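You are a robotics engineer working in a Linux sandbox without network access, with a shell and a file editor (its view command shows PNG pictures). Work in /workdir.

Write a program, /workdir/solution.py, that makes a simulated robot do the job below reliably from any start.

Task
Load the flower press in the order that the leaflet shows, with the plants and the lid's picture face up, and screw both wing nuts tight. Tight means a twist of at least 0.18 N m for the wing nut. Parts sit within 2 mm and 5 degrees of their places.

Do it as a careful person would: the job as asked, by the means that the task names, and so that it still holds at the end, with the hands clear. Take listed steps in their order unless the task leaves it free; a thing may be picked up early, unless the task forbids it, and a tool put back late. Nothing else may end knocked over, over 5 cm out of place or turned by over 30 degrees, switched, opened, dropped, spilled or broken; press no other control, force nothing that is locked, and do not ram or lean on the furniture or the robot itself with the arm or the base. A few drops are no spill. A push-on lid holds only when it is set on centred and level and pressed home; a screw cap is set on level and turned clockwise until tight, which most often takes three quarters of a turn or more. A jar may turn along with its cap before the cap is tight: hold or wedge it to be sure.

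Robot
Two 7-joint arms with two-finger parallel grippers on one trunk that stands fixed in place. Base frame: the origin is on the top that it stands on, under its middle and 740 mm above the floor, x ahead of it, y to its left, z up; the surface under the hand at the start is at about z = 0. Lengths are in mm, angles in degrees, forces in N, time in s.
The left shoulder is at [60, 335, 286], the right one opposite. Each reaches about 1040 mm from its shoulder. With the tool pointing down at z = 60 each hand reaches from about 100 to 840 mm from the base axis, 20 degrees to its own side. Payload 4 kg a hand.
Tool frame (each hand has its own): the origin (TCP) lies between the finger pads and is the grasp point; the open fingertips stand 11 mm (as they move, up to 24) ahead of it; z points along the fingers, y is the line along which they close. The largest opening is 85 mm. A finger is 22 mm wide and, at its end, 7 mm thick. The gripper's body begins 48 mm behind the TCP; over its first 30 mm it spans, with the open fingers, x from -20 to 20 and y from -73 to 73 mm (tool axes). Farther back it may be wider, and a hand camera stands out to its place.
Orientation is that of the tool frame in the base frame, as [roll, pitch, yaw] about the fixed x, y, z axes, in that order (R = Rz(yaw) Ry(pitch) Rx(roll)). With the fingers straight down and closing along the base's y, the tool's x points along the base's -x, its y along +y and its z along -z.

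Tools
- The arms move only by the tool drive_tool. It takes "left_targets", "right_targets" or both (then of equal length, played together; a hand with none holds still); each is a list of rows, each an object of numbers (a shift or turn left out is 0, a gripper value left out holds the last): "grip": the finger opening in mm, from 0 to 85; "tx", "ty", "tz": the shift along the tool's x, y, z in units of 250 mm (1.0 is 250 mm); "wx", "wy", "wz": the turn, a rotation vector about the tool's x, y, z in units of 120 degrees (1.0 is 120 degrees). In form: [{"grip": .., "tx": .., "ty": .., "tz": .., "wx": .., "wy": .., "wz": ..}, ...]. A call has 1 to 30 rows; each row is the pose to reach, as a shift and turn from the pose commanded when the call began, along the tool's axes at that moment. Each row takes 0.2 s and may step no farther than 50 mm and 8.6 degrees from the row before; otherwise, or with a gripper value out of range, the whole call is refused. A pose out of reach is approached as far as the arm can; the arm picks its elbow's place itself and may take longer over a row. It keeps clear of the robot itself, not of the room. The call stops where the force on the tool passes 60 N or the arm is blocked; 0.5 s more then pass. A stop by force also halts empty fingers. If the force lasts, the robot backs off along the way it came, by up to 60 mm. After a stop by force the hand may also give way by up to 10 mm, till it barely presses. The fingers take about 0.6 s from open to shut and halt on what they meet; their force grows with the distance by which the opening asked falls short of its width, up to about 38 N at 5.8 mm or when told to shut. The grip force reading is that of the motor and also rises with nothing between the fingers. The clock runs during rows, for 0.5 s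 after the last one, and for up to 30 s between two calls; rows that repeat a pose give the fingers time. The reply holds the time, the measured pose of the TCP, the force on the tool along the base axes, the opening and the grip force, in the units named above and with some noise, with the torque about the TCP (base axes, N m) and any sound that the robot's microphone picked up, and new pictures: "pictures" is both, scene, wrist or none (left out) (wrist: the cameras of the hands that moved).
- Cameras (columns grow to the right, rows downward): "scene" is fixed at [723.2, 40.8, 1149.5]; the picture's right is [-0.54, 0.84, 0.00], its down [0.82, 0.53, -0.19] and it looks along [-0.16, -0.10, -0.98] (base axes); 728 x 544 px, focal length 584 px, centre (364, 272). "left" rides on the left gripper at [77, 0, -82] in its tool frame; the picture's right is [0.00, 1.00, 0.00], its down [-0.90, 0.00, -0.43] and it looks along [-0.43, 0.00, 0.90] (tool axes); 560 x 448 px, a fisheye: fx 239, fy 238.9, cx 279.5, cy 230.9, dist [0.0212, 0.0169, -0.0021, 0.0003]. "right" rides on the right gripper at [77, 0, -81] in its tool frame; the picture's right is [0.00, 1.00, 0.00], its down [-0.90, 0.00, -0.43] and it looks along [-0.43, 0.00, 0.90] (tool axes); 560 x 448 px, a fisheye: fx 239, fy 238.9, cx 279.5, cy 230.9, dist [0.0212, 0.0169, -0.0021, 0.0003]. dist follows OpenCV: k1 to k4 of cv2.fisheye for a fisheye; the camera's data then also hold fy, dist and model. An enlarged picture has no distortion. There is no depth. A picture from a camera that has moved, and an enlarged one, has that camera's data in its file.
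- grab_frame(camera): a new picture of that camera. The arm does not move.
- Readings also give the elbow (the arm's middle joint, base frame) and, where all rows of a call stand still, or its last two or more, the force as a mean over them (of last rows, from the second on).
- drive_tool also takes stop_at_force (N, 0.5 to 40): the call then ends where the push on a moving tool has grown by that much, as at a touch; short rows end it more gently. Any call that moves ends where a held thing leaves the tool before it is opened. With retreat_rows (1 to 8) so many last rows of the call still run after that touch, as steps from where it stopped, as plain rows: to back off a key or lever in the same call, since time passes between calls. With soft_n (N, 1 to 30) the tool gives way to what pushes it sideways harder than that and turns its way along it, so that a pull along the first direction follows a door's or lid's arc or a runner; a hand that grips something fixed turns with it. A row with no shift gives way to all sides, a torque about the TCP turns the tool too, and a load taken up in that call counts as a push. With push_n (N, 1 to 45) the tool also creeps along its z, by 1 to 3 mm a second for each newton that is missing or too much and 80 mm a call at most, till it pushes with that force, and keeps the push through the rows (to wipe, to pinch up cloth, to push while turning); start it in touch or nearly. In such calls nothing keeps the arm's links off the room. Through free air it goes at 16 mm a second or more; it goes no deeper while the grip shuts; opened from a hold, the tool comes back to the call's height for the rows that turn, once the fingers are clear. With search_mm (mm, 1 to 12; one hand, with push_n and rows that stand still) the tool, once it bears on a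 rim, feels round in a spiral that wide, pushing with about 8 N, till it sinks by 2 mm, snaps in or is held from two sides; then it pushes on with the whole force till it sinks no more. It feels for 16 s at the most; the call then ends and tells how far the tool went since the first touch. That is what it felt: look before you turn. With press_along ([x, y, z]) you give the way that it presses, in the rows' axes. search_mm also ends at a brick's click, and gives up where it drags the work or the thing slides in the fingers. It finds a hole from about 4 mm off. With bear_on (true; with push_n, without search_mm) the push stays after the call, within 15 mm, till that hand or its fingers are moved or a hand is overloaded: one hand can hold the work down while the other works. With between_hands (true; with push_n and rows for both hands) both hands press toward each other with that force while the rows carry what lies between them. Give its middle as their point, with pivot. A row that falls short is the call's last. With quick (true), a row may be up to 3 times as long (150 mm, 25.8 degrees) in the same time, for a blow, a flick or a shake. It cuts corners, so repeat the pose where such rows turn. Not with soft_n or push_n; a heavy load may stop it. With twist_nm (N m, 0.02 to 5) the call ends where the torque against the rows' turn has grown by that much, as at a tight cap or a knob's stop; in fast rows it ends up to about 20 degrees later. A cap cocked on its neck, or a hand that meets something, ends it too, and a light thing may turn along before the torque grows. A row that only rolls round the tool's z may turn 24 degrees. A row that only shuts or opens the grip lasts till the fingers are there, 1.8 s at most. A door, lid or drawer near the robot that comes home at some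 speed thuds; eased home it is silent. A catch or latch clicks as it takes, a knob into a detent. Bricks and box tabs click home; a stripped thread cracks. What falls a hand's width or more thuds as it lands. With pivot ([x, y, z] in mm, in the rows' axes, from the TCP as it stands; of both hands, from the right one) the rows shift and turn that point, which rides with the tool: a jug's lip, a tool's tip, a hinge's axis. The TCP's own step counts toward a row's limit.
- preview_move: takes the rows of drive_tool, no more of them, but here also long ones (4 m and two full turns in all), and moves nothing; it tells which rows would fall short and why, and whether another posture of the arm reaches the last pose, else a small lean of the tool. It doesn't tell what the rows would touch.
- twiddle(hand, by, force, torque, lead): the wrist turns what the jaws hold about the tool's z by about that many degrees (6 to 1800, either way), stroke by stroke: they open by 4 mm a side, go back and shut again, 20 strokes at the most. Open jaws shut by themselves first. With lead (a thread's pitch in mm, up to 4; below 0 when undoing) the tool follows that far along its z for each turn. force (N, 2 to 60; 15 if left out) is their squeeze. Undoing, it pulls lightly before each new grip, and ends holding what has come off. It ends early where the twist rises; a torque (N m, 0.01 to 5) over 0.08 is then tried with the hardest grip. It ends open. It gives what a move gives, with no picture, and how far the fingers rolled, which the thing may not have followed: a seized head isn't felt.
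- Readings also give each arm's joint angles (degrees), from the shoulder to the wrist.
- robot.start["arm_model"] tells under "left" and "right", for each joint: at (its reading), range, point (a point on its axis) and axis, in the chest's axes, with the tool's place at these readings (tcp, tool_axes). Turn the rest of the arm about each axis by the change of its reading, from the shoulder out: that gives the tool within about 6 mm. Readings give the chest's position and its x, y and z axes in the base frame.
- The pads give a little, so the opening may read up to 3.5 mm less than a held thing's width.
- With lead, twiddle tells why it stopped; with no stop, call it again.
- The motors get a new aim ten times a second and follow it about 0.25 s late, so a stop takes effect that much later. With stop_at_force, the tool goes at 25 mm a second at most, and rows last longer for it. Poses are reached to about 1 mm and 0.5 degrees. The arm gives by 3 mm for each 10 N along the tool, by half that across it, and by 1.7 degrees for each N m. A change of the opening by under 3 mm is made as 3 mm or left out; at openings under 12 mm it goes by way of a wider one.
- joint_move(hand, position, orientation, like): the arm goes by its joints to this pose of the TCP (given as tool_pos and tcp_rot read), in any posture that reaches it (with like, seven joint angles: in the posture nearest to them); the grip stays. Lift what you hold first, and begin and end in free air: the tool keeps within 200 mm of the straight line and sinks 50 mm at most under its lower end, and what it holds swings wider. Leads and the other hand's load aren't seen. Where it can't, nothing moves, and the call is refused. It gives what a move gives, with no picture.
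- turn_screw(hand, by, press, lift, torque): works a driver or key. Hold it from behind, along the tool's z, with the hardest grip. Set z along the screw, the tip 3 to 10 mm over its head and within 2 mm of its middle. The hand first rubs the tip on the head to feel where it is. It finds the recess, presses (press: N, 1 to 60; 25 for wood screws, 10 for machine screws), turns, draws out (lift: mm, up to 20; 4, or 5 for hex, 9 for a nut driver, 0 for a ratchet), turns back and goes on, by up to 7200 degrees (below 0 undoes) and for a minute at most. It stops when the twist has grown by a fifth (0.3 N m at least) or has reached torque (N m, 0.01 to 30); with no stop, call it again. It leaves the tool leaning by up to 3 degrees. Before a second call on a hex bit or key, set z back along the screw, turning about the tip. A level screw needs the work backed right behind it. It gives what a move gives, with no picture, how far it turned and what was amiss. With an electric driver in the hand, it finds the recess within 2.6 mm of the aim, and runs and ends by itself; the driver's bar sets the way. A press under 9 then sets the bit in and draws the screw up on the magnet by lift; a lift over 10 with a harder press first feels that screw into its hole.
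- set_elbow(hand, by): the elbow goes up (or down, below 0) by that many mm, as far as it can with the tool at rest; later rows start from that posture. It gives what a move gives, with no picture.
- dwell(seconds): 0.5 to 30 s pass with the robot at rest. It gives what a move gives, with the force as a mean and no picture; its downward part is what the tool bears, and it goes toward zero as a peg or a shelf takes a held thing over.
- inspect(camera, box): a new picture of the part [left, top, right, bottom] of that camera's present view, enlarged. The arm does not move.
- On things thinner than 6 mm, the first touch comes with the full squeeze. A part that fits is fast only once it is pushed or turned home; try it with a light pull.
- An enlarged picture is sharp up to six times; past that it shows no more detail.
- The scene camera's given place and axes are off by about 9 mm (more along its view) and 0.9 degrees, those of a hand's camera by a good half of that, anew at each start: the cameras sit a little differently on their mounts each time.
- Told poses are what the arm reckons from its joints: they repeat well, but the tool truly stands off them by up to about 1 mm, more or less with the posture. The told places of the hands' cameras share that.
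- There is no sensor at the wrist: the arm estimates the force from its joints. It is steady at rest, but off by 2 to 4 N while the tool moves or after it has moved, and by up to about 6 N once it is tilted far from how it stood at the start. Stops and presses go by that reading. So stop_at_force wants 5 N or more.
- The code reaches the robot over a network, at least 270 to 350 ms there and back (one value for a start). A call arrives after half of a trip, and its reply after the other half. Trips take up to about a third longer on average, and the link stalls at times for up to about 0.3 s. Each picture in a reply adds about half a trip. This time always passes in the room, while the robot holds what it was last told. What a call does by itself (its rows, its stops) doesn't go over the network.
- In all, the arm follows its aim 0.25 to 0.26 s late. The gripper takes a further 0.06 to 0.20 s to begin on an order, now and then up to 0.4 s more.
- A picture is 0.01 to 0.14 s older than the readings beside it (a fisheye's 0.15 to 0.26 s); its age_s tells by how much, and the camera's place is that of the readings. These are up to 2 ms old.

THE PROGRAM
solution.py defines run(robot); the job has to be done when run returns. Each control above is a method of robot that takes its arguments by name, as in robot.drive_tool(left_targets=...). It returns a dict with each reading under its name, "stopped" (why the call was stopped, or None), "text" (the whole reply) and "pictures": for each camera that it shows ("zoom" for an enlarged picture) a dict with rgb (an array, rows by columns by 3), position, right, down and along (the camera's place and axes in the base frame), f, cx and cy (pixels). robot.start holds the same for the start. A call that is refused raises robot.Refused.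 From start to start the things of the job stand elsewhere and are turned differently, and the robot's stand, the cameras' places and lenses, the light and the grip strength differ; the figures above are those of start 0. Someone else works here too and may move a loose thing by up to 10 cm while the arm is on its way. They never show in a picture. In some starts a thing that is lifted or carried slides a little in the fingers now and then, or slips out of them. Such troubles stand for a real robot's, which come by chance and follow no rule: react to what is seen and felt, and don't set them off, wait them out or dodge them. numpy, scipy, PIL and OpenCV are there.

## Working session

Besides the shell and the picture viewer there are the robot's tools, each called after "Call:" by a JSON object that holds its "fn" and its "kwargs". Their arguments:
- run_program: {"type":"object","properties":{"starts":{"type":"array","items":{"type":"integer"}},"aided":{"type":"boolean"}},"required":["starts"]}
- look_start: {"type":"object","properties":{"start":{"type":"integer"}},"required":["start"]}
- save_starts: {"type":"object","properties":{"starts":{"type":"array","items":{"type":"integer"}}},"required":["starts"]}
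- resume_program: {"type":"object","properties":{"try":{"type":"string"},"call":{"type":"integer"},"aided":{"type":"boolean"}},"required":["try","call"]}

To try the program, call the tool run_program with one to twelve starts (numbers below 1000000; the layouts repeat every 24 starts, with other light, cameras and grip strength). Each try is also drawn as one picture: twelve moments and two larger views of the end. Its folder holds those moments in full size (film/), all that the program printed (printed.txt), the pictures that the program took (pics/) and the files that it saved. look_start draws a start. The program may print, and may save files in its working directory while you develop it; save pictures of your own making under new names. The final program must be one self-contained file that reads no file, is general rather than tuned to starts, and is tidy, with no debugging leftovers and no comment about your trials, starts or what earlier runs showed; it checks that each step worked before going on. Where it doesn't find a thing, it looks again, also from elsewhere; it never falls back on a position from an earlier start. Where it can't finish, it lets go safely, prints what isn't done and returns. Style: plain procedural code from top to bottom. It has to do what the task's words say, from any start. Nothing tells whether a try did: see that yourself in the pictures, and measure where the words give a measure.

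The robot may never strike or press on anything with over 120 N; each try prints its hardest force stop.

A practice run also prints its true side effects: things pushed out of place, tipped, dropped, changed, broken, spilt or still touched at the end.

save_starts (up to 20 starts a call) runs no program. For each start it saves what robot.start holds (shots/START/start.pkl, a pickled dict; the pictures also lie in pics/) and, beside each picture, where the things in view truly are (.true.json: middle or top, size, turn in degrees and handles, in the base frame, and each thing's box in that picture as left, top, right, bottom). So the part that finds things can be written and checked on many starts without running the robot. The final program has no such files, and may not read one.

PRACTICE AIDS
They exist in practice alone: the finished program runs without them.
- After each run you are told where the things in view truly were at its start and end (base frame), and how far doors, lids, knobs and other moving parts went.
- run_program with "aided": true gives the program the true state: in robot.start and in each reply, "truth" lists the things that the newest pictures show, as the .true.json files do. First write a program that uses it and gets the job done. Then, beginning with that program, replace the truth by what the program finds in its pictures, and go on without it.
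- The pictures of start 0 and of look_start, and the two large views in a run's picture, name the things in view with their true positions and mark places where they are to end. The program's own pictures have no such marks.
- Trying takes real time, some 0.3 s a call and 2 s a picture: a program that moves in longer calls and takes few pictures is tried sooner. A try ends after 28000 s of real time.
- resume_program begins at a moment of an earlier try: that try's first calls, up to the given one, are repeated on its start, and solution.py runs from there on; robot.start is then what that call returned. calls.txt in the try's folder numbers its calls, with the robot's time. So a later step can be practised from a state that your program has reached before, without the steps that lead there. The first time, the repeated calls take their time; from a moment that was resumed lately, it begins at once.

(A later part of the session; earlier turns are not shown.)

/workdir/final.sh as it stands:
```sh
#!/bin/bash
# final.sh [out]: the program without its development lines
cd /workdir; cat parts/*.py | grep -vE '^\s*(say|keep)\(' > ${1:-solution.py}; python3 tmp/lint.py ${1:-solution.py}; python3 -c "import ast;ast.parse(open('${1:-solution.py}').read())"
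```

```bash
cd /workdir && ./final.sh && wc solution.py && sed -n 1,520p solution.py
```

```text
never called run
['aim', 'busy', 'fitted', 'holding', 'joints', 'lens', 'missed', 'models', 'moment', 'mount', 'plates', 'pose', 'press', 'refusals', 'robot', 'seat', 'shifted', 'squeeze', 'stack', 'taken from', 'tip', 'width']
 1995 12092 93378 solution.py
"""Load a flower press in the leaflet's order and screw both wing nuts tight.

Lengths are in mm and angles in degrees. A pose is a pair (position, rotation matrix).
"""
from itertools import product

import cv2
import numpy as np
from scipy import ndimage
from scipy.optimize import least_squares
from scipy.spatial.transform import Rotation

# The parts of the kit.
ORDER = ["card", "daisy", "blotter", "card", "fern", "blotter", "card", "lid"]
PLATE = (196.0, 54.0)
THICK = {"card": 4.0, "daisy": 3.0, "fern": 3.0, "blotter": 3.0, "lid": 12.0, "base": 10.0}
BACKS = {"daisy": ("plain pink", "blotter"), "fern": ("blotter",), "lid": ("card", "blotter")}
BASE = (204.0, 62.0)
BASE_TOP, LID_TOP = 14.0, 50.0
BOLT_X, BOLT_TOP = 82.0, 60.0
BOARD_TOP, BLOCK_TOP = 9.0, 18.0
WASHER_R, WASHER_H = 10.0, 3.0
HUB_R, HUB_H = 6.4, 8.9
MIDDLE = {"washer": 1.5, "nut": 9.0}
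WING = [(6.4, 1.8), (8.8, 2.0), (16.1, 10.3), (16.9, 15.9), (13.9, 18.7), (9.7, 17.8), (5.6, 9.4)]
WING_Y, WING_SPAN, WINGS_CLEAR = 1.65, 33.8, 45.0
PITCH, NUT_SEAT = 1.0, 52.0

# Shifts along and across the press and turns, tried one after another when a plate doesn't go over the bolts.
OFFSETS = [(0, 0, 0), (0, 0.8, 0), (0, -0.8, 0), (0, 0.4, -0.35), (0, -0.4, 0.35), (0.7, 0, 0), (-0.7, 0, 0),
           (0, 0.4, 0.35), (0, -0.4, -0.35), (0, 1.4, 0), (0, -1.4, 0), (0, 0, 0.6), (0, 0, -0.6)]

# Twists in N m: a turn ends at the first, and the nut counts as tight over the second (the task asks for 0.18).
STOP_TWIST, TIGHT = 0.42, 0.32

# The hands.
HANDS = ("left", "right")
SIDE = {"left": 1.0, "right": -1.0}
OTHER = {"left": "right", "right": "left"}
WRIST_BACK = 310.0
PARKED_JOINTS = [-15.0, 17.0, 0.0, 101.0, 0.0, 62.0, 129.0]
VIEW_SLIP = 0.25
FREE_X = 420.0
X, Y, Z = np.eye(3)

# What the program knows while it runs.
state = {}


# ---------------------------------------------------------------- geometry

def turn(vector):
    return Rotation.from_rotvec(vector, degrees=True).as_matrix()


def turn_of(matrix):
    return Rotation.from_matrix(matrix).as_rotvec(degrees=True)


def unit(vector):
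    return vector / (np.linalg.norm(vector, axis=-1, keepdims=True) + 1e-12)


def wrap(angle, period=360.0):
    return (angle + period / 2) % period - period / 2


def heading(vector):
    return float(np.degrees(np.arctan2(vector[1], vector[0])))


def lean(vector):
    """The angle between a direction and straight up."""
    return float(np.degrees(np.arccos(np.clip(unit(vector)[2], -1, 1))))


def at_height(point, z):
    return np.array([point[0], point[1], z], float)


def flat_gap(a, b):
    return float(np.hypot(a[0] - b[0], a[1] - b[1]))


def down(yaw):
    """The tool pointing down, with its camera on the side that yaw points to."""
    return turn(yaw * Z) @ turn(180 * X)


def place(pose, points):
    return np.asarray(points) @ pose[1].T + pose[0]


def local(pose, points):
    return (np.asarray(points) - pose[0]) @ pose[1]


def compose(a, b):
    return place(a, b[0]), a[1] @ b[1]


def invert(pose):
    return -pose[0] @ pose[1], pose[1].T


def nudge(pose, step):
    """The pose shifted along and turned about the base axes, by six numbers."""
    return pose[0] + step[:3], turn(step[3:6]) @ pose[1]


# ---------------------------------------------------------------- moving

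def note(reply):
    """Keep the readings of a reply."""
    for hand in HANDS:
        if hand + "_tool_pos" in reply:
            state["pose"][hand] = (np.array(reply[hand + "_tool_pos"], float), Rotation.from_euler(
                "xyz", reply[hand + "_tcp_rot"], degrees=True).as_matrix())
            state["width"][hand] = reply[hand + "_gripper_width"]
            state["squeeze"][hand] = reply[hand + "_finger_force"]
            state["moment"][hand] = np.array(reply[hand + "_moment"], float)
            state["joints"][hand] = np.array(reply[hand + "_joint angles"], float)
    return reply


def pose_gap(a, b):
    return float(np.linalg.norm(a[0] - b[0])), float(np.linalg.norm(turn_of(a[1].T @ b[1])))


def row_to(start, pose):
    shift, spin = local(start, pose[0]) / 250, turn_of(start[1].T @ pose[1]) / 120
    return dict(zip(("tx", "ty", "tz", "wx", "wy", "wz"), map(float, (*shift, *spin))))


def between(a, b, step):
    """Evenly spaced poses from a to b, none farther from the last than a row may go."""
    spin = turn_of(a[1].T @ b[1])
    count = int(max(1, np.ceil(np.linalg.norm(b[0] - a[0]) / step), np.ceil(np.linalg.norm(spin) / 8.0)))
    return [(a[0] + (b[0] - a[0]) * k / count, a[1] @ turn(spin * k / count)) for k in range(1, count + 1)]


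def move(hand, *poses, grip=None, step=40.0, **options):
    """Drive through the poses in straight lines. Tells whether the last one was reached."""
    path = [state["aim"][hand]]
    for pose in poses:
        if max(pose_gap(path[-1], pose)) > 0.01:
            path += between(path[-1], pose, step)
    path = path[1:] + path[-1:]
    while path:
        start, count = state["aim"][hand], 1
        while count < min(len(path), 30) and pose_gap(start, path[count])[1] < 100:
            count += 1
        part, path = path[:count], path[count:]
        rows = [row_to(start, pose) for pose in part]
        if grip is not None:
            rows = [dict(row, grip=float(grip)) for row in rows]
        reply = note(state["robot"].drive_tool(**{hand + "_targets": rows}, **options))
        shift, spin = pose_gap(state["pose"][hand], part[-1])
        if reply["stopped"] or shift > 9 or spin > 4:
            state["aim"][hand] = state["pose"][hand]
            return False
        state["aim"][hand] = part[-1]
    return True


def settle(hand, pose, tolerance=0.5, tries=4):
    """Go to a pose and correct what the readings show to be left over."""
    reached = move(hand, pose)
    for _ in range(tries):
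        now, aim = state["pose"][hand], state["aim"][hand]
        shift, spin = pose_gap(now, pose)
        if not reached or (shift < tolerance and spin < 0.6 * tolerance):
            break
        better = nudge(aim, 0.7 * np.r_[pose[0] - now[0], turn_of(pose[1] @ now[1].T)])
        reached = move(hand, better)
    return reached


def ease(hand):
    """Stop pressing on what the tool touches, so that the arm doesn't spring when the fingers open."""
    return move(hand, (at_height(state["aim"][hand][0], state["pose"][hand][0][2]), state["aim"][hand][1]))


def set_grip(hand, opening):
    note(state["robot"].drive_tool(**{hand + "_targets": [{"grip": float(opening)}] * 2}))
    return state["width"][hand]


def tip_reach(opening):
    """How far the fingertips stand ahead of the TCP at an opening."""
    return np.sqrt(57.15 ** 2 - (opening / 2 - 5.5) ** 2) - 32.6


def raised(pose, by):
    return pose[0] + by * Z, pose[1]


def facing(hand, yaw):
    """The tool pointing down; the arms mirror each other, so yaw counts from ahead toward the other arm."""
    return down(-SIDE[hand] * yaw)


def yaw_of(hand, axes):
    """The tool's turn about the vertical, counted so that the wrist never has to wind past its stop."""
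    swing = np.cross(axes[:, 2], -Z)
    upright = turn(unit(swing) * lean(-axes[:, 2])) @ axes
    return wrap(-SIDE[hand] * heading(upright[:, 0]) - 2) + 2


def wrist_span(hand, pose):
    """How far the wrist would be from the shoulder."""
    return float(np.linalg.norm(place(pose, -WRIST_BACK * Z) - [60, 335 * SIDE[hand], 286]))


def raise_elbow(hand, slack):
    """The elbow drifts aside as the wrist works; bring it back up, away from the table and the leaflet."""
    # With the wrist straight or bent back, this would swing the wrist over.
    if abs(state["joints"][hand][2] + 5) > slack and state["joints"][hand][5] > 5:
        note(state["robot"].set_elbow(hand=hand, by=300))


def parked(hand):
    return np.array([440, 450 * SIDE[hand], 230.0]), facing(hand, 110)


def restore_wrist(hand):
    """A wrist that has swung over to its other posture can't make the turns; bring it back by the joints."""
    if abs(state["joints"][hand][4]) > 125:
        position, axes = parked(hand)
        move(hand, (at_height(state["aim"][hand][0], position[2]), state["aim"][hand][1]))
        note(state["robot"].joint_move(hand=hand, position=position.tolist(), like=PARKED_JOINTS,
                                       orientation=Rotation.from_matrix(axes).as_euler("xyz", degrees=True).tolist()))
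        state["aim"][hand] = state["pose"][hand]


def travel(hand, pose, height=100.0, **options):
    """Go to a pose by way of a safe height, keeping wide of the leaflet and the shoulder."""
    if not gripping(hand):
        restore_wrist(hand)
        raise_elbow(hand, 48)
    start = state["aim"][hand]
    first = (at_height(start[0], max(start[0][2], height)), start[1])
    last = (at_height(pose[0], max(pose[0][2], height)), pose[1])
    way = [first]
    if flat_gap(first[0], last[0]) > 150 and first[0][0] < FREE_X:
        way.append((np.array([FREE_X, *first[0][1:]]), first[1]))
    entry = (np.array([FREE_X, *last[0][1:]]), last[1])
    ending = [entry, last] if flat_gap(first[0], last[0]) > 150 and last[0][0] < FREE_X else [last]
    wound = state["joints"][hand][6]
    yaws = wound + wrap(yaw_of(hand, first[1]) - wound), yaw_of(hand, last[1])
    count = int(abs(yaws[1] - yaws[0]) / 120) + 2
    for position, yaw in list(zip(np.linspace(way[-1][0], ending[0][0], count), np.linspace(*yaws, count)))[1:-1]:
        way.append((position, facing(hand, yaw)))
    return move(hand, *way, *ending, pose, **options)


def park(hand):
    if pose_gap(state["aim"][hand], parked(hand))[0] > 5:
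        travel(hand, parked(hand), 130)


# ---------------------------------------------------------------- pictures

def make_view(picture, hand):
    axes = np.column_stack([picture["right"], picture["down"], picture["along"]])
    return {"hand": hand, "rgb": np.asarray(picture["rgb"], np.float32),
            "told": (np.array(picture["position"], float), Rotation.from_matrix(axes).as_matrix()),
            "f": np.array([picture["f"], picture.get("fy", picture["f"])]),
            "c": np.array([picture["cx"], picture["cy"]]), "dist": picture.get("dist")}


def camera_pose(view, mount=None):
    """Where the camera was, with the error of its mount taken out."""
    mount = state["mount"][view["hand"]] if mount is None else mount
    return compose(view["told"], (mount[:3], turn(mount[3:])))


def project(view, points, mount=None):
    q = local(camera_pose(view, mount), points)
    if view["dist"] is None:
        return q[..., :2] / np.maximum(q[..., 2:], 1e-3) * view["f"] + view["c"]
    radius = np.hypot(q[..., 0], q[..., 1]) + 1e-9
    angle = np.arctan2(radius, q[..., 2])
    bent = angle * np.polyval([*view["dist"][::-1], 1.0], angle ** 2)
    return q[..., :2] * (bent / radius)[..., None] * view["f"] + view["c"]


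def sample(image, pixels):
    pixels = np.clip(pixels, -10, 4000).astype(np.float32)
    return cv2.remap(image, pixels[..., 0], pixels[..., 1], cv2.INTER_LINEAR)


def in_picture(view, pixels, margin=2.0):
    height, width = view["rgb"].shape[:2]
    inside = ((pixels[..., 0] > margin) & (pixels[..., 0] < width - 1 - margin)
              & (pixels[..., 1] > margin) & (pixels[..., 1] < height - 1 - margin))
    if view["dist"] is not None:
        inside &= np.linalg.norm(pixels - view["c"], axis=-1) < 0.485 * width - margin
    return inside


def plane_view(view, pose, size, scale):
    """The picture laid on the x-y plane of a pose; rows run along x and columns along y."""
    x = (np.arange(int(size[0] * scale) + 1)) / scale - size[0] / 2
    y = (np.arange(int(size[1] * scale) + 1)) / scale - size[1] / 2
    grid = np.stack(np.broadcast_arrays(x[:, None], y[None, :], 0.0), axis=-1)
    points = place(pose, grid)
    pixels = project(view, points)
    return sample(view["rgb"], pixels), in_picture(view, pixels), points


def is_mat(rgb):
    """The green of the cutting mat, which is pale in the sun."""
    red, green, blue = rgb[..., 0], rgb[..., 1], rgb[..., 2]
    sunlit = (green > 230) & (green > red + 12) & (green > blue + 8)
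    return (green > 1.1 * red + 4) & (green * green > 1.38 * red * blue) | sunlit


def look(hand):
    view = make_view(state["robot"].grab_frame(camera=hand)["pictures"][hand], hand)
    return dict(view, width=state["width"].get(hand))


def lens_now(hand):
    """A view without a picture of where the hand's camera is now."""
    return dict(state["lens"][hand], told=compose(state["pose"][hand], state["seat"][hand]))


def zoom(hand, point, radius):
    """An enlarged picture of the given radius round a point."""
    lens = lens_now(hand)
    half = max(radius * lens["f"][0] / np.linalg.norm(point - camera_pose(lens)[0]), 20)
    size = np.array(lens["rgb"].shape[1::-1])
    half = min(half, size[1] / 2 - 1)
    middle = np.clip(project(lens, point), half, size - half)
    box = [int(round(value)) for value in (*(middle - half), *(middle + half))]
    view = make_view(state["robot"].inspect(camera=hand, box=box)["pictures"]["zoom"], hand)
    return dict(view, width=state["width"][hand])


def look_at(hand, point, radius):
    """The wide picture or, where strong light washes that out, an enlarged one, which is exposed for the place."""
    view = look(hand)
    rgb, seen, _ = plane_view(view, (point, np.eye(3)), (2 * radius, 2 * radius), 0.25)
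    return zoom(hand, point, radius) if np.sum(rgb[seen].max(axis=1) > 250) > 0.4 * seen.sum() else view


def tool_pose(view):
    return compose(view["told"], invert(state["seat"][view["hand"]]))


def behind_gripper(view, points):
    """Which points the hand's own fingers and body hide from its camera."""
    hidden = np.zeros(points.shape[:-1], bool)
    if view.get("width") is None:
        return hidden
    tool = tool_pose(view)
    eye, points = local(tool, camera_pose(view)[0]), local(tool, points)
    half, tip = view["width"] / 2, tip_reach(view["width"])
    for plane in (20, 13, 6, 0, -6, -13, -20):
        share = (plane - eye[0]) / np.minimum(points[..., 0] - eye[0], -1e-6)
        y = np.abs(eye[1] + share * (points[..., 1] - eye[1]))
        z = eye[2] + share * (points[..., 2] - eye[2])
        inner = 8 + (half - 8) * (z + 50) / (tip + 14)
        solid = (z < tip - 34) & (y < half + 36) & ((y > inner) | (z < -50))
        if abs(plane) < 15:
            solid |= (z < tip + 2) & (y > half - 1.5) & (y < half + 15)
        hidden |= solid & (share < 1)
    return hidden


def find_edges(view, points, tangents, reach, darker=0.5):
    """The strongest edge across each point of an anticlockwise outline; one with a dark inside counts by darker."""
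    pixels = project(view, points)
    along = unit(project(view, points + 0.1 * tangents) - pixels)
    across = np.column_stack([-along[:, 1], along[:, 0]])
    scale = view["f"][0] / np.linalg.norm(points - camera_pose(view)[0], axis=1)
    span = np.maximum(reach * scale, 2.0)
    offsets = np.linspace(-1, 1, 41) * span[:, None]
    line = pixels[:, None] + offsets[..., None] * across[:, None]
    change = sum(sample(view["rgb"], line + (shift * along - 0.9 * across)[:, None])
                 - sample(view["rgb"], line + (shift * along + 0.9 * across)[:, None]) for shift in (-1.5, 0, 1.5)) / 3
    strength = np.linalg.norm(change, axis=2) * np.where(change.sum(axis=2) > 0, 1.0, darker)
    rows, best = np.arange(len(points)), np.argmax(strength[:, 1:-1], axis=1) + 1
    before, peak, after = strength[rows, best - 1], strength[rows, best], strength[rows, best + 1]
    fraction = np.clip((before - after) / np.minimum(before - 2 * peak + after, -1e-6), -1, 1)
    offset = offsets[rows, best] + span / 40 * fraction
    visible = in_picture(view, pixels, span + 3) & ~behind_gripper(view, points)
    good = visible & (peak > 8) & (peak >= before) & (peak >= after)
    return pixels + offset[:, None] * across, across, scale, visible, good


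def plate_outline(kind, eye):
    """Points and tangents of a plate's silhouette as seen from eye; the origin is the middle of its top."""
    size = BASE if kind == "base" else PLATE
    points, tangents = [], []
    for outward, half, length, gap in ((X, size[0], size[1], 1.5), (Y, size[1], size[0], 3.0)):
        for normal in (outward, -outward):
            tangent = np.cross(Z, normal)
            runs = np.arange(9 - length / 2, length / 2 - 8.9, gap)
            depth = THICK[kind] if eye @ normal > half / 2 else 0.0
            points.append(normal * half / 2 + runs[:, None] * tangent - depth * Z)
            tangents.append(np.tile(tangent, (len(runs), 1)))
    return np.vstack(points), np.vstack(tangents)


def outline_edges(view, pose, kind, reach):
    points, tangents = plate_outline(kind, local(pose, camera_pose(view)[0]))
    pixels, across, scale, visible, good = find_edges(view, place(pose, points), tangents @ pose[1].T, reach)
    sides = np.argmax(tangents @ np.array([X, Y, -X, -Y]).T, axis=1)
    return {"view": view, "points": points[good], "pixels": pixels[good], "across": across[good],
            "scale": scale[good], "sides": sides[good], "visible": np.bincount(sides[visible], minlength=4)}


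def misfit(edges, pose, swell, mount=None):
    """Pixel distances of found edges from the model; bright things look larger by swell."""
    model = project(edges["view"], place(pose, edges["points"]), mount)
    return ((model - edges["pixels"]) * edges["across"]).sum(axis=1) + swell


def fit_plate(views, pose, kind, reaches=(6, 3, 1.5, 0.8), tilt=5.0, height=10.0):
    """Fit a plate's outline to pictures. Gives its pose and the share of the outline that was found."""
    spread = np.array([30, 30, height, tilt, tilt, 20, 0.15])
    step = np.zeros(7)
    for reach in reaches:
        found = [outline_edges(view, nudge(pose, step), kind, reach) for view in views]
        if sum(len(edges["points"]) for edges in found) < 25:
            return pose, 0.0

        def residuals(x):
            errors = np.concatenate([misfit(edges, nudge(pose, x), x[6]) for edges in found])
            return np.r_[np.arcsinh(errors / 0.5), x / spread]

        step = least_squares(residuals, step, loss="soft_l1", x_scale=np.minimum(spread, 1), max_nfev=25).x
    pose = nudge(pose, step)
    fitting = [np.abs(misfit(edges, pose, step[6])) < np.maximum(0.8, 0.3 * edges["scale"]) for edges in found]
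    close = sum(np.bincount(edges["sides"], fits, 4) for edges, fits in zip(found, fitting))
    visible = sum(edges["visible"] for edges in found)
    worst = np.min(close / np.maximum(visible, 1), where=visible > 8, initial=1.0)
    return pose, 0.65 * close.sum() / max(visible.sum(), 1) + 0.35 * worst


def edge_maps(view, blur):
    """For eight directions, how clearly each pixel lies on an edge across that direction (0 to 1)."""
    image = cv2.GaussianBlur(view["rgb"], (0, 0), blur)
    dx, dy = (cv2.Sobel(image, cv2.CV_32F, *order) * (blur / 3.2) for order in ((1, 0), (0, 1)))
    xx, xy, yy = (dx * dx).sum(axis=2), (dx * dy).sum(axis=2), (dy * dy).sum(axis=2)
    size = np.sqrt(xx + yy)
    direction = 0.5 * np.arctan2(2 * xy, xx - yy)
    clear = size / (size + 14)
    return np.array([clear * np.cos(direction - k * np.pi / 8) ** 8 for k in range(8)], np.float32)


def shift_scores(view, maps, points, tangents, reach, even=False):
    """How well a model's edges fit for each shift of up to reach pixels; with even, all directions count alike."""
    pixels = project(view, points)
    along = project(view, points + 0.1 * tangents) - pixels
    bins = np.round(np.arctan2(along[:, 0], -along[:, 1]) * 8 / np.pi).astype(int) % 8
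    usable = in_picture(view, pixels, reach + 1)
    weights = 1 / np.maximum(np.bincount(bins, minlength=8), 4) if even else np.ones(8)
    total = np.zeros((2 * reach + 1, 2 * reach + 1), np.float32)
    for k, (column, row) in zip(bins[usable], np.round(pixels[usable]).astype(int)):
        total += float(weights[k]) * maps[k, row - reach:row + reach + 1, column - reach:column + reach + 1]
    return total / float(weights[bins].sum())


def on_plane(view, pixel, z):
    """The point at height z that a pixel of an enlarged picture shows."""
    eye, axes = camera_pose(view)
    ray = axes @ np.append((pixel - view["c"]) / view["f"], 1.0)
    return eye + ray * (z - eye[2]) / ray[2]


def ring(centre, radius, count):
    angles = np.arange(count) * 2 * np.pi / count
    outward = np.column_stack([np.cos(angles), np.sin(angles), np.zeros(count)])
    return centre + radius * outward, np.cross(Z, outward)


def best_shift(view, points, tangents, centre, reach):
    """Slide a level model over an enlarged picture. Gives where its centre fits best, and how well."""
    scale = view["f"][0] / np.linalg.norm(centre - camera_pose(view)[0])
    span = int(reach * scale)
    scores = shift_scores(view, edge_maps(view, max(0.12 * scale, 1.0)), points, tangents, span)
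    scores = cv2.GaussianBlur(scores, (0, 0), 0.06 * scale)
    row, column = np.unravel_index(np.argmax(scores), scores.shape)
    return on_plane(view, project(view, centre) + [column - span, row - span], centre[2]), float(scores.max())


# ---------------------------------------------------------------- finding the plates

def outline_scores(image, seen, glare, size):
    """For each pixel of a 2 mm grid: how well a bright upright rectangle of that size fits there."""
    length, width = int(round(size[0] / 4)), int(round(size[1] / 4))
    sides = []
    for axis, half, span in ((0, length, 2 * width - 5), (1, width, 2 * length - 7)):
        step = np.roll(image, -1, axis) - np.roll(image, 1, axis)
        tint = np.nan_to_num(np.abs(np.roll(glare, -1, axis) - np.roll(glare, 1, axis)))
        known = np.roll(seen, -2, axis) & np.roll(seen, 2, axis)
        window = (span, 1) if axis == 0 else (1, span)
        slack = np.ones((3, 1) if axis == 0 else (1, 3), np.uint8)
        for sign in (1, -1):
            edge = np.where(known, np.clip(np.maximum(-sign * step / 0.2, tint / 25), 0, 1), 0.3).astype(np.float32)
            edge = cv2.dilate(cv2.blur(edge, window), slack)
            sides.append(np.roll(edge, -sign * half, axis))
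    sides = np.array(sides)
    return 0.6 * sides.mean(axis=0) + 0.4 * sides.min(axis=0)


def rectangles(view, centre, reach, z, size):
    """Poses at which rectangles of that size seem to lie near a place, the best first."""
    side = 2 * reach + size[0] + 20
    rgb, seen, _ = plane_view(view, (at_height(centre, z), np.eye(3)), (side, side), 0.5)
    mat = cv2.blur(is_mat(rgb).astype(np.float32), (2, 2))
    bright = np.log(np.maximum(rgb[..., 0], rgb[..., 2]) + 20) - 0.4 * mat
    # Sunlight washes the picture out, and only a change of its blue is left of an edge.
    glare = np.where(rgb.max(axis=2) > 240, rgb[..., 2], np.nan)
    stack = np.dstack([bright, seen, mat, glare]).astype(np.float32)
    middle = (len(stack) - 1) / 2
    found = []
```

```bash
cd /workdir && sed -n 521,1010p solution.py
```

```text
    for yaw in np.arange(0, 180, 2.0):
        warp = cv2.getRotationMatrix2D((middle, middle), -yaw, 1)
        turned = cv2.warpAffine(stack, warp, stack.shape[:2])
        score = outline_scores(turned[..., 0], turned[..., 1] > 0.9, turned[..., 3], size)
        inner = cv2.blur(turned[..., 1:3], (int(size[1] / 2) - 4, int(size[0] / 2) - 4))
        score = cv2.blur(score, (3, 3)) * (inner[..., 0] > 0.8) * (inner[..., 1] < 0.55)
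        for row, column in zip(*np.nonzero((score > 0.5) & (score == cv2.dilate(score, np.ones((9, 9)))))):
            offset = turn(yaw * Z) @ [2 * (row - middle), 2 * (column - middle), 0]
            if np.hypot(*offset[:2]) < reach:
                found.append((score[row, column], at_height(centre, z) + offset, yaw))
    poses = []
    for _, position, yaw in sorted(found, key=lambda item: -item[0]):
        if all(flat_gap(position, other[0]) > 35 for other in poses):
            poses.append((position, turn(yaw * Z)))
    return poses


def kind_in(view, pose):
    """Which plate an enlarged picture of its middle shows, told by its print against its own ground; or None."""
    rgb, seen, points = plane_view(view, pose, (70, 42), 2.0)
    seen &= ~behind_gripper(view, points)
    if seen.mean() < 0.3:
        return None
    rgb = rgb + 5
    red, green, blue = rgb[seen].T
    pink = np.mean(green * green < 0.85 * red * blue)
    if pink > 0.25:
        return "daisy" if pink < 0.95 else "plain pink"
    # The print is narrower than this disc, and a shadow is wider.
    blank = cv2.morphologyEx(rgb, cv2.MORPH_CLOSE, cv2.getStructuringElement(cv2.MORPH_ELLIPSE, (35, 35)))
    ground = np.median(blank[seen], axis=0)
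    red, green, blue = (rgb / blank)[seen].T
    if np.mean((green > 1.12 * red) & (green > 1.12 * blue)) > 0.08:
        return "fern"
    if np.mean((red > 1.05 * green) & (green < 0.8)) > 0.15:
        return "lid" if ground[2] < 1.05 * ground[0] else None
    if np.percentile(green, 10) < 0.6 or np.mean(is_mat(rgb[seen])) > 0.5:
        return None
    if ground[2] < 0.88 * ground[1]:
        return "card"
    # In the sun little but their yellow hearts is left of the daisies.
    return "daisy" if pink > 0.05 or np.mean((blue < 0.8 * green) & (red > 0.9)) > 0.004 else "blotter"


def has_hole(view, pose):
    """Whether a hole shows where a plate has the one that is nearer to the camera."""
    end = np.sign(local(pose, camera_pose(view)[0])[0])
    rgb, seen, points = plane_view(view, (place(pose, end * BOLT_X * X), pose[1]), (16, 24), 1.0)
    red = cv2.blur(rgb[..., 0], (3, 3))
    hidden = not seen.all() or behind_gripper(view, points).any()
    return hidden or red[3:-3, 7:-7].min() < 0.85 * np.median(red)


def part_of_press(kind, pose):
    """Whether something that looks like a loose plate is the top of the stack."""
    if flat_gap(pose[0], state["press"][0]) > 15:
        return False
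    return kind == state["stack"][-1] if state["stack"] else lean(pose[1][:, 2]) < 5 and pose[0][2] < 30


def overlap(a, b):
    x, y, _ = local(a, b[0])
    return abs(x) < 120 and abs(y) < 15 and abs(a[1][:, 0] @ b[1][:, 0]) > 0.95


def by_leaflet(point):
    """Whether a point lies where the leaflet stands, whose pictures look like the parts."""
    return point[0] < 335 and abs(point[1] - state["press"][0][1]) < 210


def plates_in(views, centre, reach, heights, known=()):
    """The poses of the plates that the pictures show near a place, the nearest first."""
    guesses = [guess for z in heights for view in views for guess in rectangles(view, centre, reach, z, PLATE)]
    found = []
    for guess in [*known, *guesses]:
        if all(flat_gap(guess[0], pose[0]) > 6 for support, pose in found if support > 0.9):
            # The edge of a shadow can draw the wider search away.
            fits = [fit_plate(views, guess, "card", reaches) for reaches in ((8, 5, 3, 1.5), (3, 1.5))]
            pose, support = fits[int(fits[1][1] > max(fits[0][1] + 0.03, 0.82))]
            by_press = flat_gap(pose[0], state["press"][0]) < 100
            holed = by_press or any(has_hole(view, pose) for view in views)
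            lying = lean(pose[1][:, 2]) < 32 and -8 < pose[0][2] < (75 if by_press else 45)
            if support > 0.7 and holed and lying and not by_leaflet(pose[0]):
                found.append((support, pose))
    poses = []
    for _, pose in sorted(found, key=lambda item: -item[0]):
        if not any(overlap(other, pose) for other in poses):
            poses.append(pose)
    return sorted(poses, key=lambda pose: flat_gap(pose[0], centre))


def remember(kind, pose):
    state["plates"] = [plate for plate in state["plates"] if flat_gap(plate["pose"][0], pose[0]) > 25]
    if kind is not None and not part_of_press(kind, pose):
        state["plates"].append({"kind": kind, "pose": pose})


def survey_plates(hand, x, y, heights=(20, 5)):
    """Look down from two places at a height and list the loose plates that both pictures agree on."""
    park(OTHER[hand])
    views = []
    for aside in (35, -35):
        travel(hand, (np.array([max(x, 370), y + aside, 215.0]), facing(hand, 175)), 130, grip=85)
        views.append(look(hand))
    for pose in plates_in(views, np.array([x, y, 0.0]), 260, heights):
        if all(flat_gap(plate["pose"][0], pose[0]) > 15 for plate in state["plates"]):
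            close = zoom(hand, pose[0], 40)
            kind = kind_in(close, pose)
            remember(kind, pose)


# ---------------------------------------------------------------- calibrating

def solve_mount(views, poses):
    """The error of the camera's mount that makes several pictures of the bare base agree."""
    found = [outline_edges(view, pose, "base", 1.0) for view, pose in zip(views, poses)]
    middle = at_height(np.mean([pose[0] for pose in poses], axis=0), BASE_TOP)

    def base_at(x):
        return middle + [x[6], x[7], 0], turn((heading(poses[0][1][:, 0]) + x[8]) * Z)

    def residuals(x):
        return np.concatenate([misfit(edges, base_at(x), x[9], x[:6]) for edges in found] + [x[9:] / 0.5])

    result = least_squares(residuals, np.zeros(10), loss="soft_l1", f_scale=0.3)
    worst = max(np.median(np.abs(misfit(edges, base_at(result.x), result.x[9], result.x[:6]))) for edges in found)
    return result.x[:6], base_at(result.x), worst


def base_in(view, centre, reach):
    """The bare base in one picture, or None."""
    best, least = None, np.inf
    guesses = [guess for z in (0, -7, 7) for guess in rectangles(view, centre, reach, centre[2] + z, BASE)]
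    for guess in guesses:
        pose, support = fit_plate([view], guess, "base", (10, 6, 3, 1.5), tilt=1.0)
        rim, _, _ = plane_view(view, pose, (BASE[0] + 16, BASE[1] + 30), 0.5)
        alone = np.mean(is_mat(rim[:, [0, -1]]))
        doubt = 1 - support + 1 - alone + abs(pose[0][2] - centre[2]) / 60
        if support > 0.7 and alone > 0.5 and doubt < least:
            best, least = pose, doubt
    return best if best is None or best[1][1, 0] > 0 else (best[0], best[1] @ turn(180 * Z))


def find_base(hand):
    for x, y in ((500, 0), (500, 120), (500, -120), (600, 0)):
        travel(hand, (np.array([x, y, 200.0]), down(180)), 130, grip=85)
        base = base_in(look(hand), np.array([x - 20, y, BASE_TOP]), 200)
        if base is not None:
            return base
    return None


def refine_height(hand):
    """Take the last error out of the camera's height: a bolt tip has to stay put when it is seen from all sides."""
    axes, guess = facing(hand, 90), bolt_tip(-SIDE[hand] * np.sign(state["press"][1][1, 0]))
    slopes, tips = [], []
    for offset in (70 * X, 70 * axes[:, 0], -70 * X, -25 * axes[:, 0]):
        travel(hand, camera_over(hand, guess + offset, axes, 92), 92)
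        tip = find_bolt(hand, guess)
        if tip is not None:
            ray = tip - camera_pose(lens_now(hand))[0]
            slopes.append(ray[:2] / ray[2])
            tips.append(tip[:2])
    if len(tips) < 3:
        return False
    slopes, tips = slopes - np.mean(slopes, axis=0), tips - np.mean(tips, axis=0)
    rise = np.sum(slopes * tips) / np.sum(slopes * slopes)
    state["mount"][hand][:3] += rise * -Z @ state["seat"][hand][1]
    return np.abs(tips - rise * slopes).max() < 1.0


def calibrate(hand):
    """Measure how the hand's camera sits on its mount, from several views of the bare base."""
    park(OTHER[hand])
    for _ in range(3):
        base = state.get("press") or find_base(hand)
        if base is None:
            return False
        views, poses = [], []
        for yaw, x, y, z in ((180, 30, 0, 180), (180, 30, 0, 90), (90, 0, -40, 90), (0, -30, 0, 90),
                             (90, 90, -40, 130), (90, -70, -40, 130)):
            travel(hand, (at_height(base[0], z) + [x, -SIDE[hand] * y, 0], facing(hand, yaw)), 90, grip=85)
            view = look(hand)
            pose = base_in(view, base[0], 60)
            if pose is not None:
                views.append(view)
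                poses.append(pose)
        state.pop("press", None)
        if len(views) >= 5:
            mount, base, worst = solve_mount(views, poses)
            if worst < 1.2:
                state["mount"][hand], state["press"] = mount, base
                if refine_height(hand):
                    return True
    return False


# ---------------------------------------------------------------- finding the press

def bolt_tip(end):
    return at_height(place(state["press"], end * BOLT_X * X), BOLT_TOP)


def bolt_edges(tip, eye):
    """The edges that the end of a bolt shows: its flat top, its chamfer and the sides of its shank."""
    flat, flat_tangents = ring(tip, 2.0, 24)
    rim, rim_tangents = ring(tip - 1.5 * Z, 3.0, 32)
    away = unit(at_height(tip - eye, 0))
    outer = (rim - tip) @ away > -0.5
    shank = np.array([tip + side * np.cross(Z, away) - depth * Z for side in (3, -3) for depth in np.arange(2.5, 7)])
    return (np.vstack([flat, rim[outer], shank]),
            np.vstack([flat_tangents, rim_tangents[outer], np.tile(Z, (len(shank), 1))]))


def find_bolt(hand, guess, reach=6):
    view = zoom(hand, guess, reach + 8)
    tip, score = best_shift(view, *bolt_edges(guess, camera_pose(view)[0]), guess, reach)
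    return tip if score > 0.44 else None


def camera_over(hand, point, axes, z):
    """The tool pose at height z that puts its camera straight over a point."""
    return at_height(point - axes @ camera_seat(hand), z), axes


def camera_seat(hand):
    return place(state["seat"][hand], state["mount"][hand][:3])


def stack_height():
    return BASE_TOP + sum(THICK[kind] for kind in state["stack"])


def press_in(view, centre, reach):
    """The press in one picture, by the outline of what lies on top of it, or None."""
    top = state["stack"][-1] if state["stack"] else "base"
    best, least = None, 0.9
    for guess in rectangles(view, centre, reach, stack_height(), BASE if len(state["stack"]) < 4 else PLATE):
        pose, support = fit_plate([view], guess, top, (5, 3, 1.5), tilt=0.5, height=1.0)
        rim, _, _ = plane_view(view, pose, (BASE[0] + 16, BASE[1] + 70), 0.5)
        doubt = 1 - support + 1 - np.mean(is_mat(rim[:, [0, -1]]))
        doubt += any(flat_gap(plate["pose"][0], pose[0]) < 10 for plate in state["plates"])
        if doubt < least:
            best, least = pose, doubt
    if best is None:
        return None
    yaw = heading(state["press"][1][:, 0])
    return at_height(best[0], BASE_TOP), turn((yaw + wrap(heading(best[1][:, 0]) - yaw, 180)) * Z)


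def search_press(hand, axes, attempt):
    """Look for the press from higher up, past whatever the hand holds."""
    press = state["press"]
    side = (1, -1)[attempt % 2] * np.sign(press[1][0, 1])
    target = place(press, [40 * np.sign(axes[:, 0] @ press[1][:, 0]), 130 * side, 0])
    target[0] = max(target[0], 370)
    travel(hand, camera_over(hand, target, axes, 190 + 20 * attempt), 110)
    view = look(hand)
    state["press"] = press_in(view, press[0], 160) or press


def measure_press(hand, axes, z, aside):
    """Find both bolt tips past a held plate, with the tool turned so and the camera that far to their side."""
    for attempt in range(4):
        press = state["press"]
        toward = np.sign(axes[:, 0] @ press[1][:, 0])
        beside = aside * press[1][:, 1] * np.sign(press[1][0, 1]) * (1, -1)[attempt // 2]
        tips = {}
        for end in (-toward, toward):
            travel(hand, camera_over(hand, bolt_tip(end) + beside, axes, z), z, step=30)
            if not gripping(hand):
                return False
            tips[end] = find_bolt(hand, bolt_tip(end))
            if tips[end] is None:
                break
        else:
            if abs(np.linalg.norm(tips[1] - tips[-1]) - 2 * BOLT_X) < 1.6:
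                state["press"] = (at_height((tips[1] + tips[-1]) / 2, BASE_TOP), turn(heading(tips[1] - tips[-1]) * Z))
                return True
        search_press(hand, axes, attempt)
    return False


# ---------------------------------------------------------------- stacking the plates

def hand_for(position):
    return "left" if position[1] > state["press"][0][1] else "right"


def fingertip_corners(opening):
    """The corners of both fingertips in the tool's frame."""
    return np.array([[x, side * (opening / 2 + y), tip_reach(opening)]
                     for side in (1, -1) for x in (-11, 11) for y in (0, 7)])


def side_gaps(plate, along):
    """The free room beside each long edge of a plate, where a finger would go down at that place."""
    gaps = np.array([60.0, 60.0])
    others = [(other["pose"], 0.0) for other in state["plates"]]
    # The press stands tall, so it has to leave room for the fingers' links too.
    others.append(((at_height(state["press"][0], stack_height()), state["press"][1]), 28.0))
    grid = np.array([[x, y, 0] for x in np.linspace(-98, 98, 99) for y in np.linspace(-27, 27, 10)])
    for other, margin in others:
        x, y, z = local(plate, place(other, grid)).T
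        near = (np.abs(x - along) < 15 + margin / 3) & (z > -9)
        beneath = margin == 0 and np.any(near & (np.abs(y) < 20))
        if flat_gap(other[0], plate[0]) > 30 and not beneath:
            for k, side in enumerate((1, -1)):
                gaps[k] = min(gaps[k], np.min(side * y[near & (side * y > 0)] - PLATE[1] / 2 - margin, initial=60))
    return gaps


def on_block(plate, kind):
    level = abs(plate[0][2] - THICK[kind] - BLOCK_TOP) < 2.5 and lean(plate[1][:, 2]) < 4
    return level and flat_gap(plate[0], state["press"][0]) > 100


def bite(tool, plate):
    """How far the shallower of the two fingers reaches below a plate's face."""
    return -local(plate, place(tool, fingertip_corners(PLATE[1])[::2]))[:, 2].reshape(2, 2).min(axis=1).max()


def best_option(options):
    """The cheapest of options that begin with a cost and a grasp; one that is like a grasp that missed costs more."""
    def cost(option):
        position, axes = option[1]
        unlike = [np.sum((position - other[0]) ** 2) / 150 + 10 * np.sum(np.cross(axes[:, 1], other[1][:, 1]) ** 2)
                  for other in state["missed"]]
        return option[0] + 3 * np.exp(-np.array(unlike)).sum()

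    return min(options, key=cost)[1:] if options else None


def plate_grasp(hand, plate, kind):
    """The best way to take a plate across its width, with the room that it leaves the fingers; or None."""
    depth = THICK[kind] + (3.0 if on_block(plate, kind) else -1.5 if kind == "lid" else -1.0)
    slope = 90 - lean(plate[1][:, 1])
    options = []
    for places, pitches in (((-8, 0, -16, 10, -24, 20, -32, 30), (0, 6, 12, 18, 24)),
                            ((55, -55, 75, -75), (0, 12, 18, 24, -24, -40))):
        for along, way in () if options else product(places, (1, -1)):
            room = side_gaps(plate, way * along).min()
            for pitch, roll in product(pitches, (slope / 2, 0) if abs(slope) > 6 else (0,)):
                axes = plate[1] @ turn(-roll * X) @ down(90 - 90 * way) @ turn(-pitch * Y)
                grasp = (place(plate, [way * along, -tip_reach(PLATE[1]) * axes[:, 2] @ plate[1][:, 1], 0]), axes)
                grasp = (grasp[0] + (bite(grasp, plate) - depth) * plate[1][:, 2], axes)
                yaw = yaw_of(hand, axes)
                if wrist_span(hand, grasp) > 256 and -115 < yaw < 170:
                    cost = abs(along + 8) / 12 + abs(pitch) / 6 + abs(yaw - 60) / 120 - 0.3 * (roll != 0)
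                    options.append((cost + (max(0, 14 - room) if room > 10.5 else 6), grasp, room))
    return best_option(options)


def backed_off(pose, by):
    return pose[0] - by * pose[1][:, 2], pose[1]


def close_look(hand, plate, kind):
    """Hover over a plate and measure it afresh. Gives its pose, or None if it isn't there."""
    pose, looks = plate["pose"], (kind,) if plate["kind"] == kind else (kind, *BACKS[kind])
    for _ in range(3):
        plan = plate_grasp(hand, pose, kind)
        remember(None, pose)
        if plan is None:
            return None
        travel(hand, raised(plan[0], 60), 110, grip=66)
        view = look_at(hand, pose[0], 110)
        found = None
        for seen in plates_in([view], pose[0], 130, {round(pose[0][2] / 7) * 7, 21, 7}, [pose]):
            if found is None:
                close = zoom(hand, seen[0], 40)
                what = kind_in(close, seen)
                found = seen if what in looks and not part_of_press(what, seen) else None
            for other in state["plates"]:
                if flat_gap(other["pose"][0], seen[0]) < 12:
                    other["pose"] = seen
        if found is None:
            return None
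        found, _ = fit_plate([view], found, kind, (2, 1))
        steady = flat_gap(found[0], pose[0]) < 10 and abs(found[1][:, 0] @ pose[1][:, 0]) > 0.99
        pose = found
        remember(plate["kind"], pose)
        if steady:
            return pose
    return None


def drag(hand, point, shift):
    """Press the shut fingertips on a plate at a point, and slide it along with them."""
    yaw = wrap(yaw_of(hand, down(heading(shift))) - 45, 180) + 45
    touch = (point + tip_reach(0) * Z, facing(hand, yaw))
    travel(hand, raised(touch, 45), 100, grip=0)
    move(hand, raised(touch, 20), step=10)
    move(hand, raised(touch, -20), step=2, stop_at_force=5)
    start = state["aim"][hand]
    move(hand, start, (start[0] + shift, start[1]), step=1.5, push_n=7)
    state["aim"][hand] = state["pose"][hand]
    move(hand, raised(state["aim"][hand], 60), step=10)


def leaning(hand, angle):
    """The tool's axes at the hand's end of the press, shutting across it and leaning away from the other end."""
    return down(heading(-end_for(hand) * state["press"][1][:, 0])) @ turn(angle * Y)


def release_press():
    while state["holding"]:
        hand = state["holding"].pop()
        let_go(hand, min(state["width"][hand] + 18, 85), 70)


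def shift_press(shift):
    """Slide the press sideways by its bolts, with one hand on each."""
    park(HANDS[1])
    for hand in HANDS:
        if sight_bolt(hand, 110):
            state["holding"].append(hand)
            grasp = backed_off((at_height(bolt_tip(end_for(hand)), 49), leaning(hand, 28)), tip_reach(6))
            travel(hand, raised(grasp, 22), 110, grip=20)
            move(hand, grasp, step=4, stop_at_force=6)
            set_grip(hand, 0)
    if all(holds(hand, 5.5) for hand in HANDS):
        before = state["pose"][hand][0]
        rows = {hand + "_targets": [row_to(aim, (aim[0] + part, aim[1])) for part in np.linspace(0, shift, 16)]
                for hand, aim in state["aim"].items()}
        stopped = note(state["robot"].drive_tool(**rows, stop_at_force=20))["stopped"]
        state["aim"] = {hand: state["pose"][hand] if stopped else (aim[0] + shift, aim[1])
                        for hand, aim in state["aim"].items()}
        moved = at_height(state["pose"][hand][0] - before, 0)
        state["press"], state["shifted"] = (state["press"][0] + moved, state["press"][1]), state["shifted"] + moved
    release_press()


def make_room(hand, pose, kind):
    """Part a plate from a neighbour that leaves no room for a finger. One that leans on the press won't slide."""
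    gaps = side_gaps(pose, 0)
    away = unit(at_height(pose[1][:, 1], 0)) * np.sign(gaps[0] - gaps[1])
    along, across, _ = local(state["press"], pose[0])
    if lean(pose[1][:, 2]) > 9 and abs(along) < 120 and abs(across) < 75:
        shift_press(-30 * np.sign(across) * state["press"][1][:, 1])
        look_for_fallen(hand, kind, pose[0])
    elif on_block(pose, kind):
        distance = np.clip(min(14.5 - gaps.min(), np.ptp(gaps) / 2 + 1), 3, 8)
        drag(hand, pose[0] - distance / 2 * away, distance * away)
    else:
        drag(hand, pose[0], np.clip(min(18 - gaps.min(), np.ptp(gaps) / 2 + 1), 3, 44) * away)


def covered_side(hand):
    """The long side of the press against which something lies, as a direction; or None."""
    for side in (1, -1) if sight_bolt(hand, 130) else ():
        strip = compose(state["press"], (53 * side * Y - 11 * Z, np.eye(3)))
        travel(hand, camera_over(hand, strip[0], facing(hand, 90), 150), 130, grip=85)
        view = look(hand)
        covered = np.mean(~is_mat(plane_view(view, strip, (60, 10), 1.0)[0]))
        if covered > 0.6:
            return side * state["press"][1][:, 1]
    return None


def holds(hand, width, margin=2.0):
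    return abs(state["width"][hand] - width) < margin


def gripping(hand):
    return state["squeeze"][hand] > 5 and state["width"][hand] > 2


def let_go(hand, opening, rise=45.0):
    set_grip(hand, opening)
    move(hand, raised(state["aim"][hand], 8), raised(state["aim"][hand], rise), step=20)


def reach_down(hand, grasp, touch):
    """Line up over a grasp and advance to it along the fingers; with touch, on to the ground."""
    settle(hand, backed_off(grasp, 16), 0.65, 3)
    move(hand, backed_off(state["aim"][hand], -16 - 5 * touch), step=4, stop_at_force=6)


def pull_out(hand, held):
    """Draw a plate that is held by its end that way, to where its middle is within reach."""
    position, axes = state["taken from"]
    goal = (position - 90 * unit(at_height(axes @ held[0], 0)), axes)
    move(hand, raised((position, axes), 22), raised(goal, 22), step=10)
    move(hand, goal, step=3, stop_at_force=6)
    let_go(hand, 66, 60)


def pick_plate(hand, pose, kind, attempt):
    """Take a plate. Gives its pose in the tool's frame, or None."""
```

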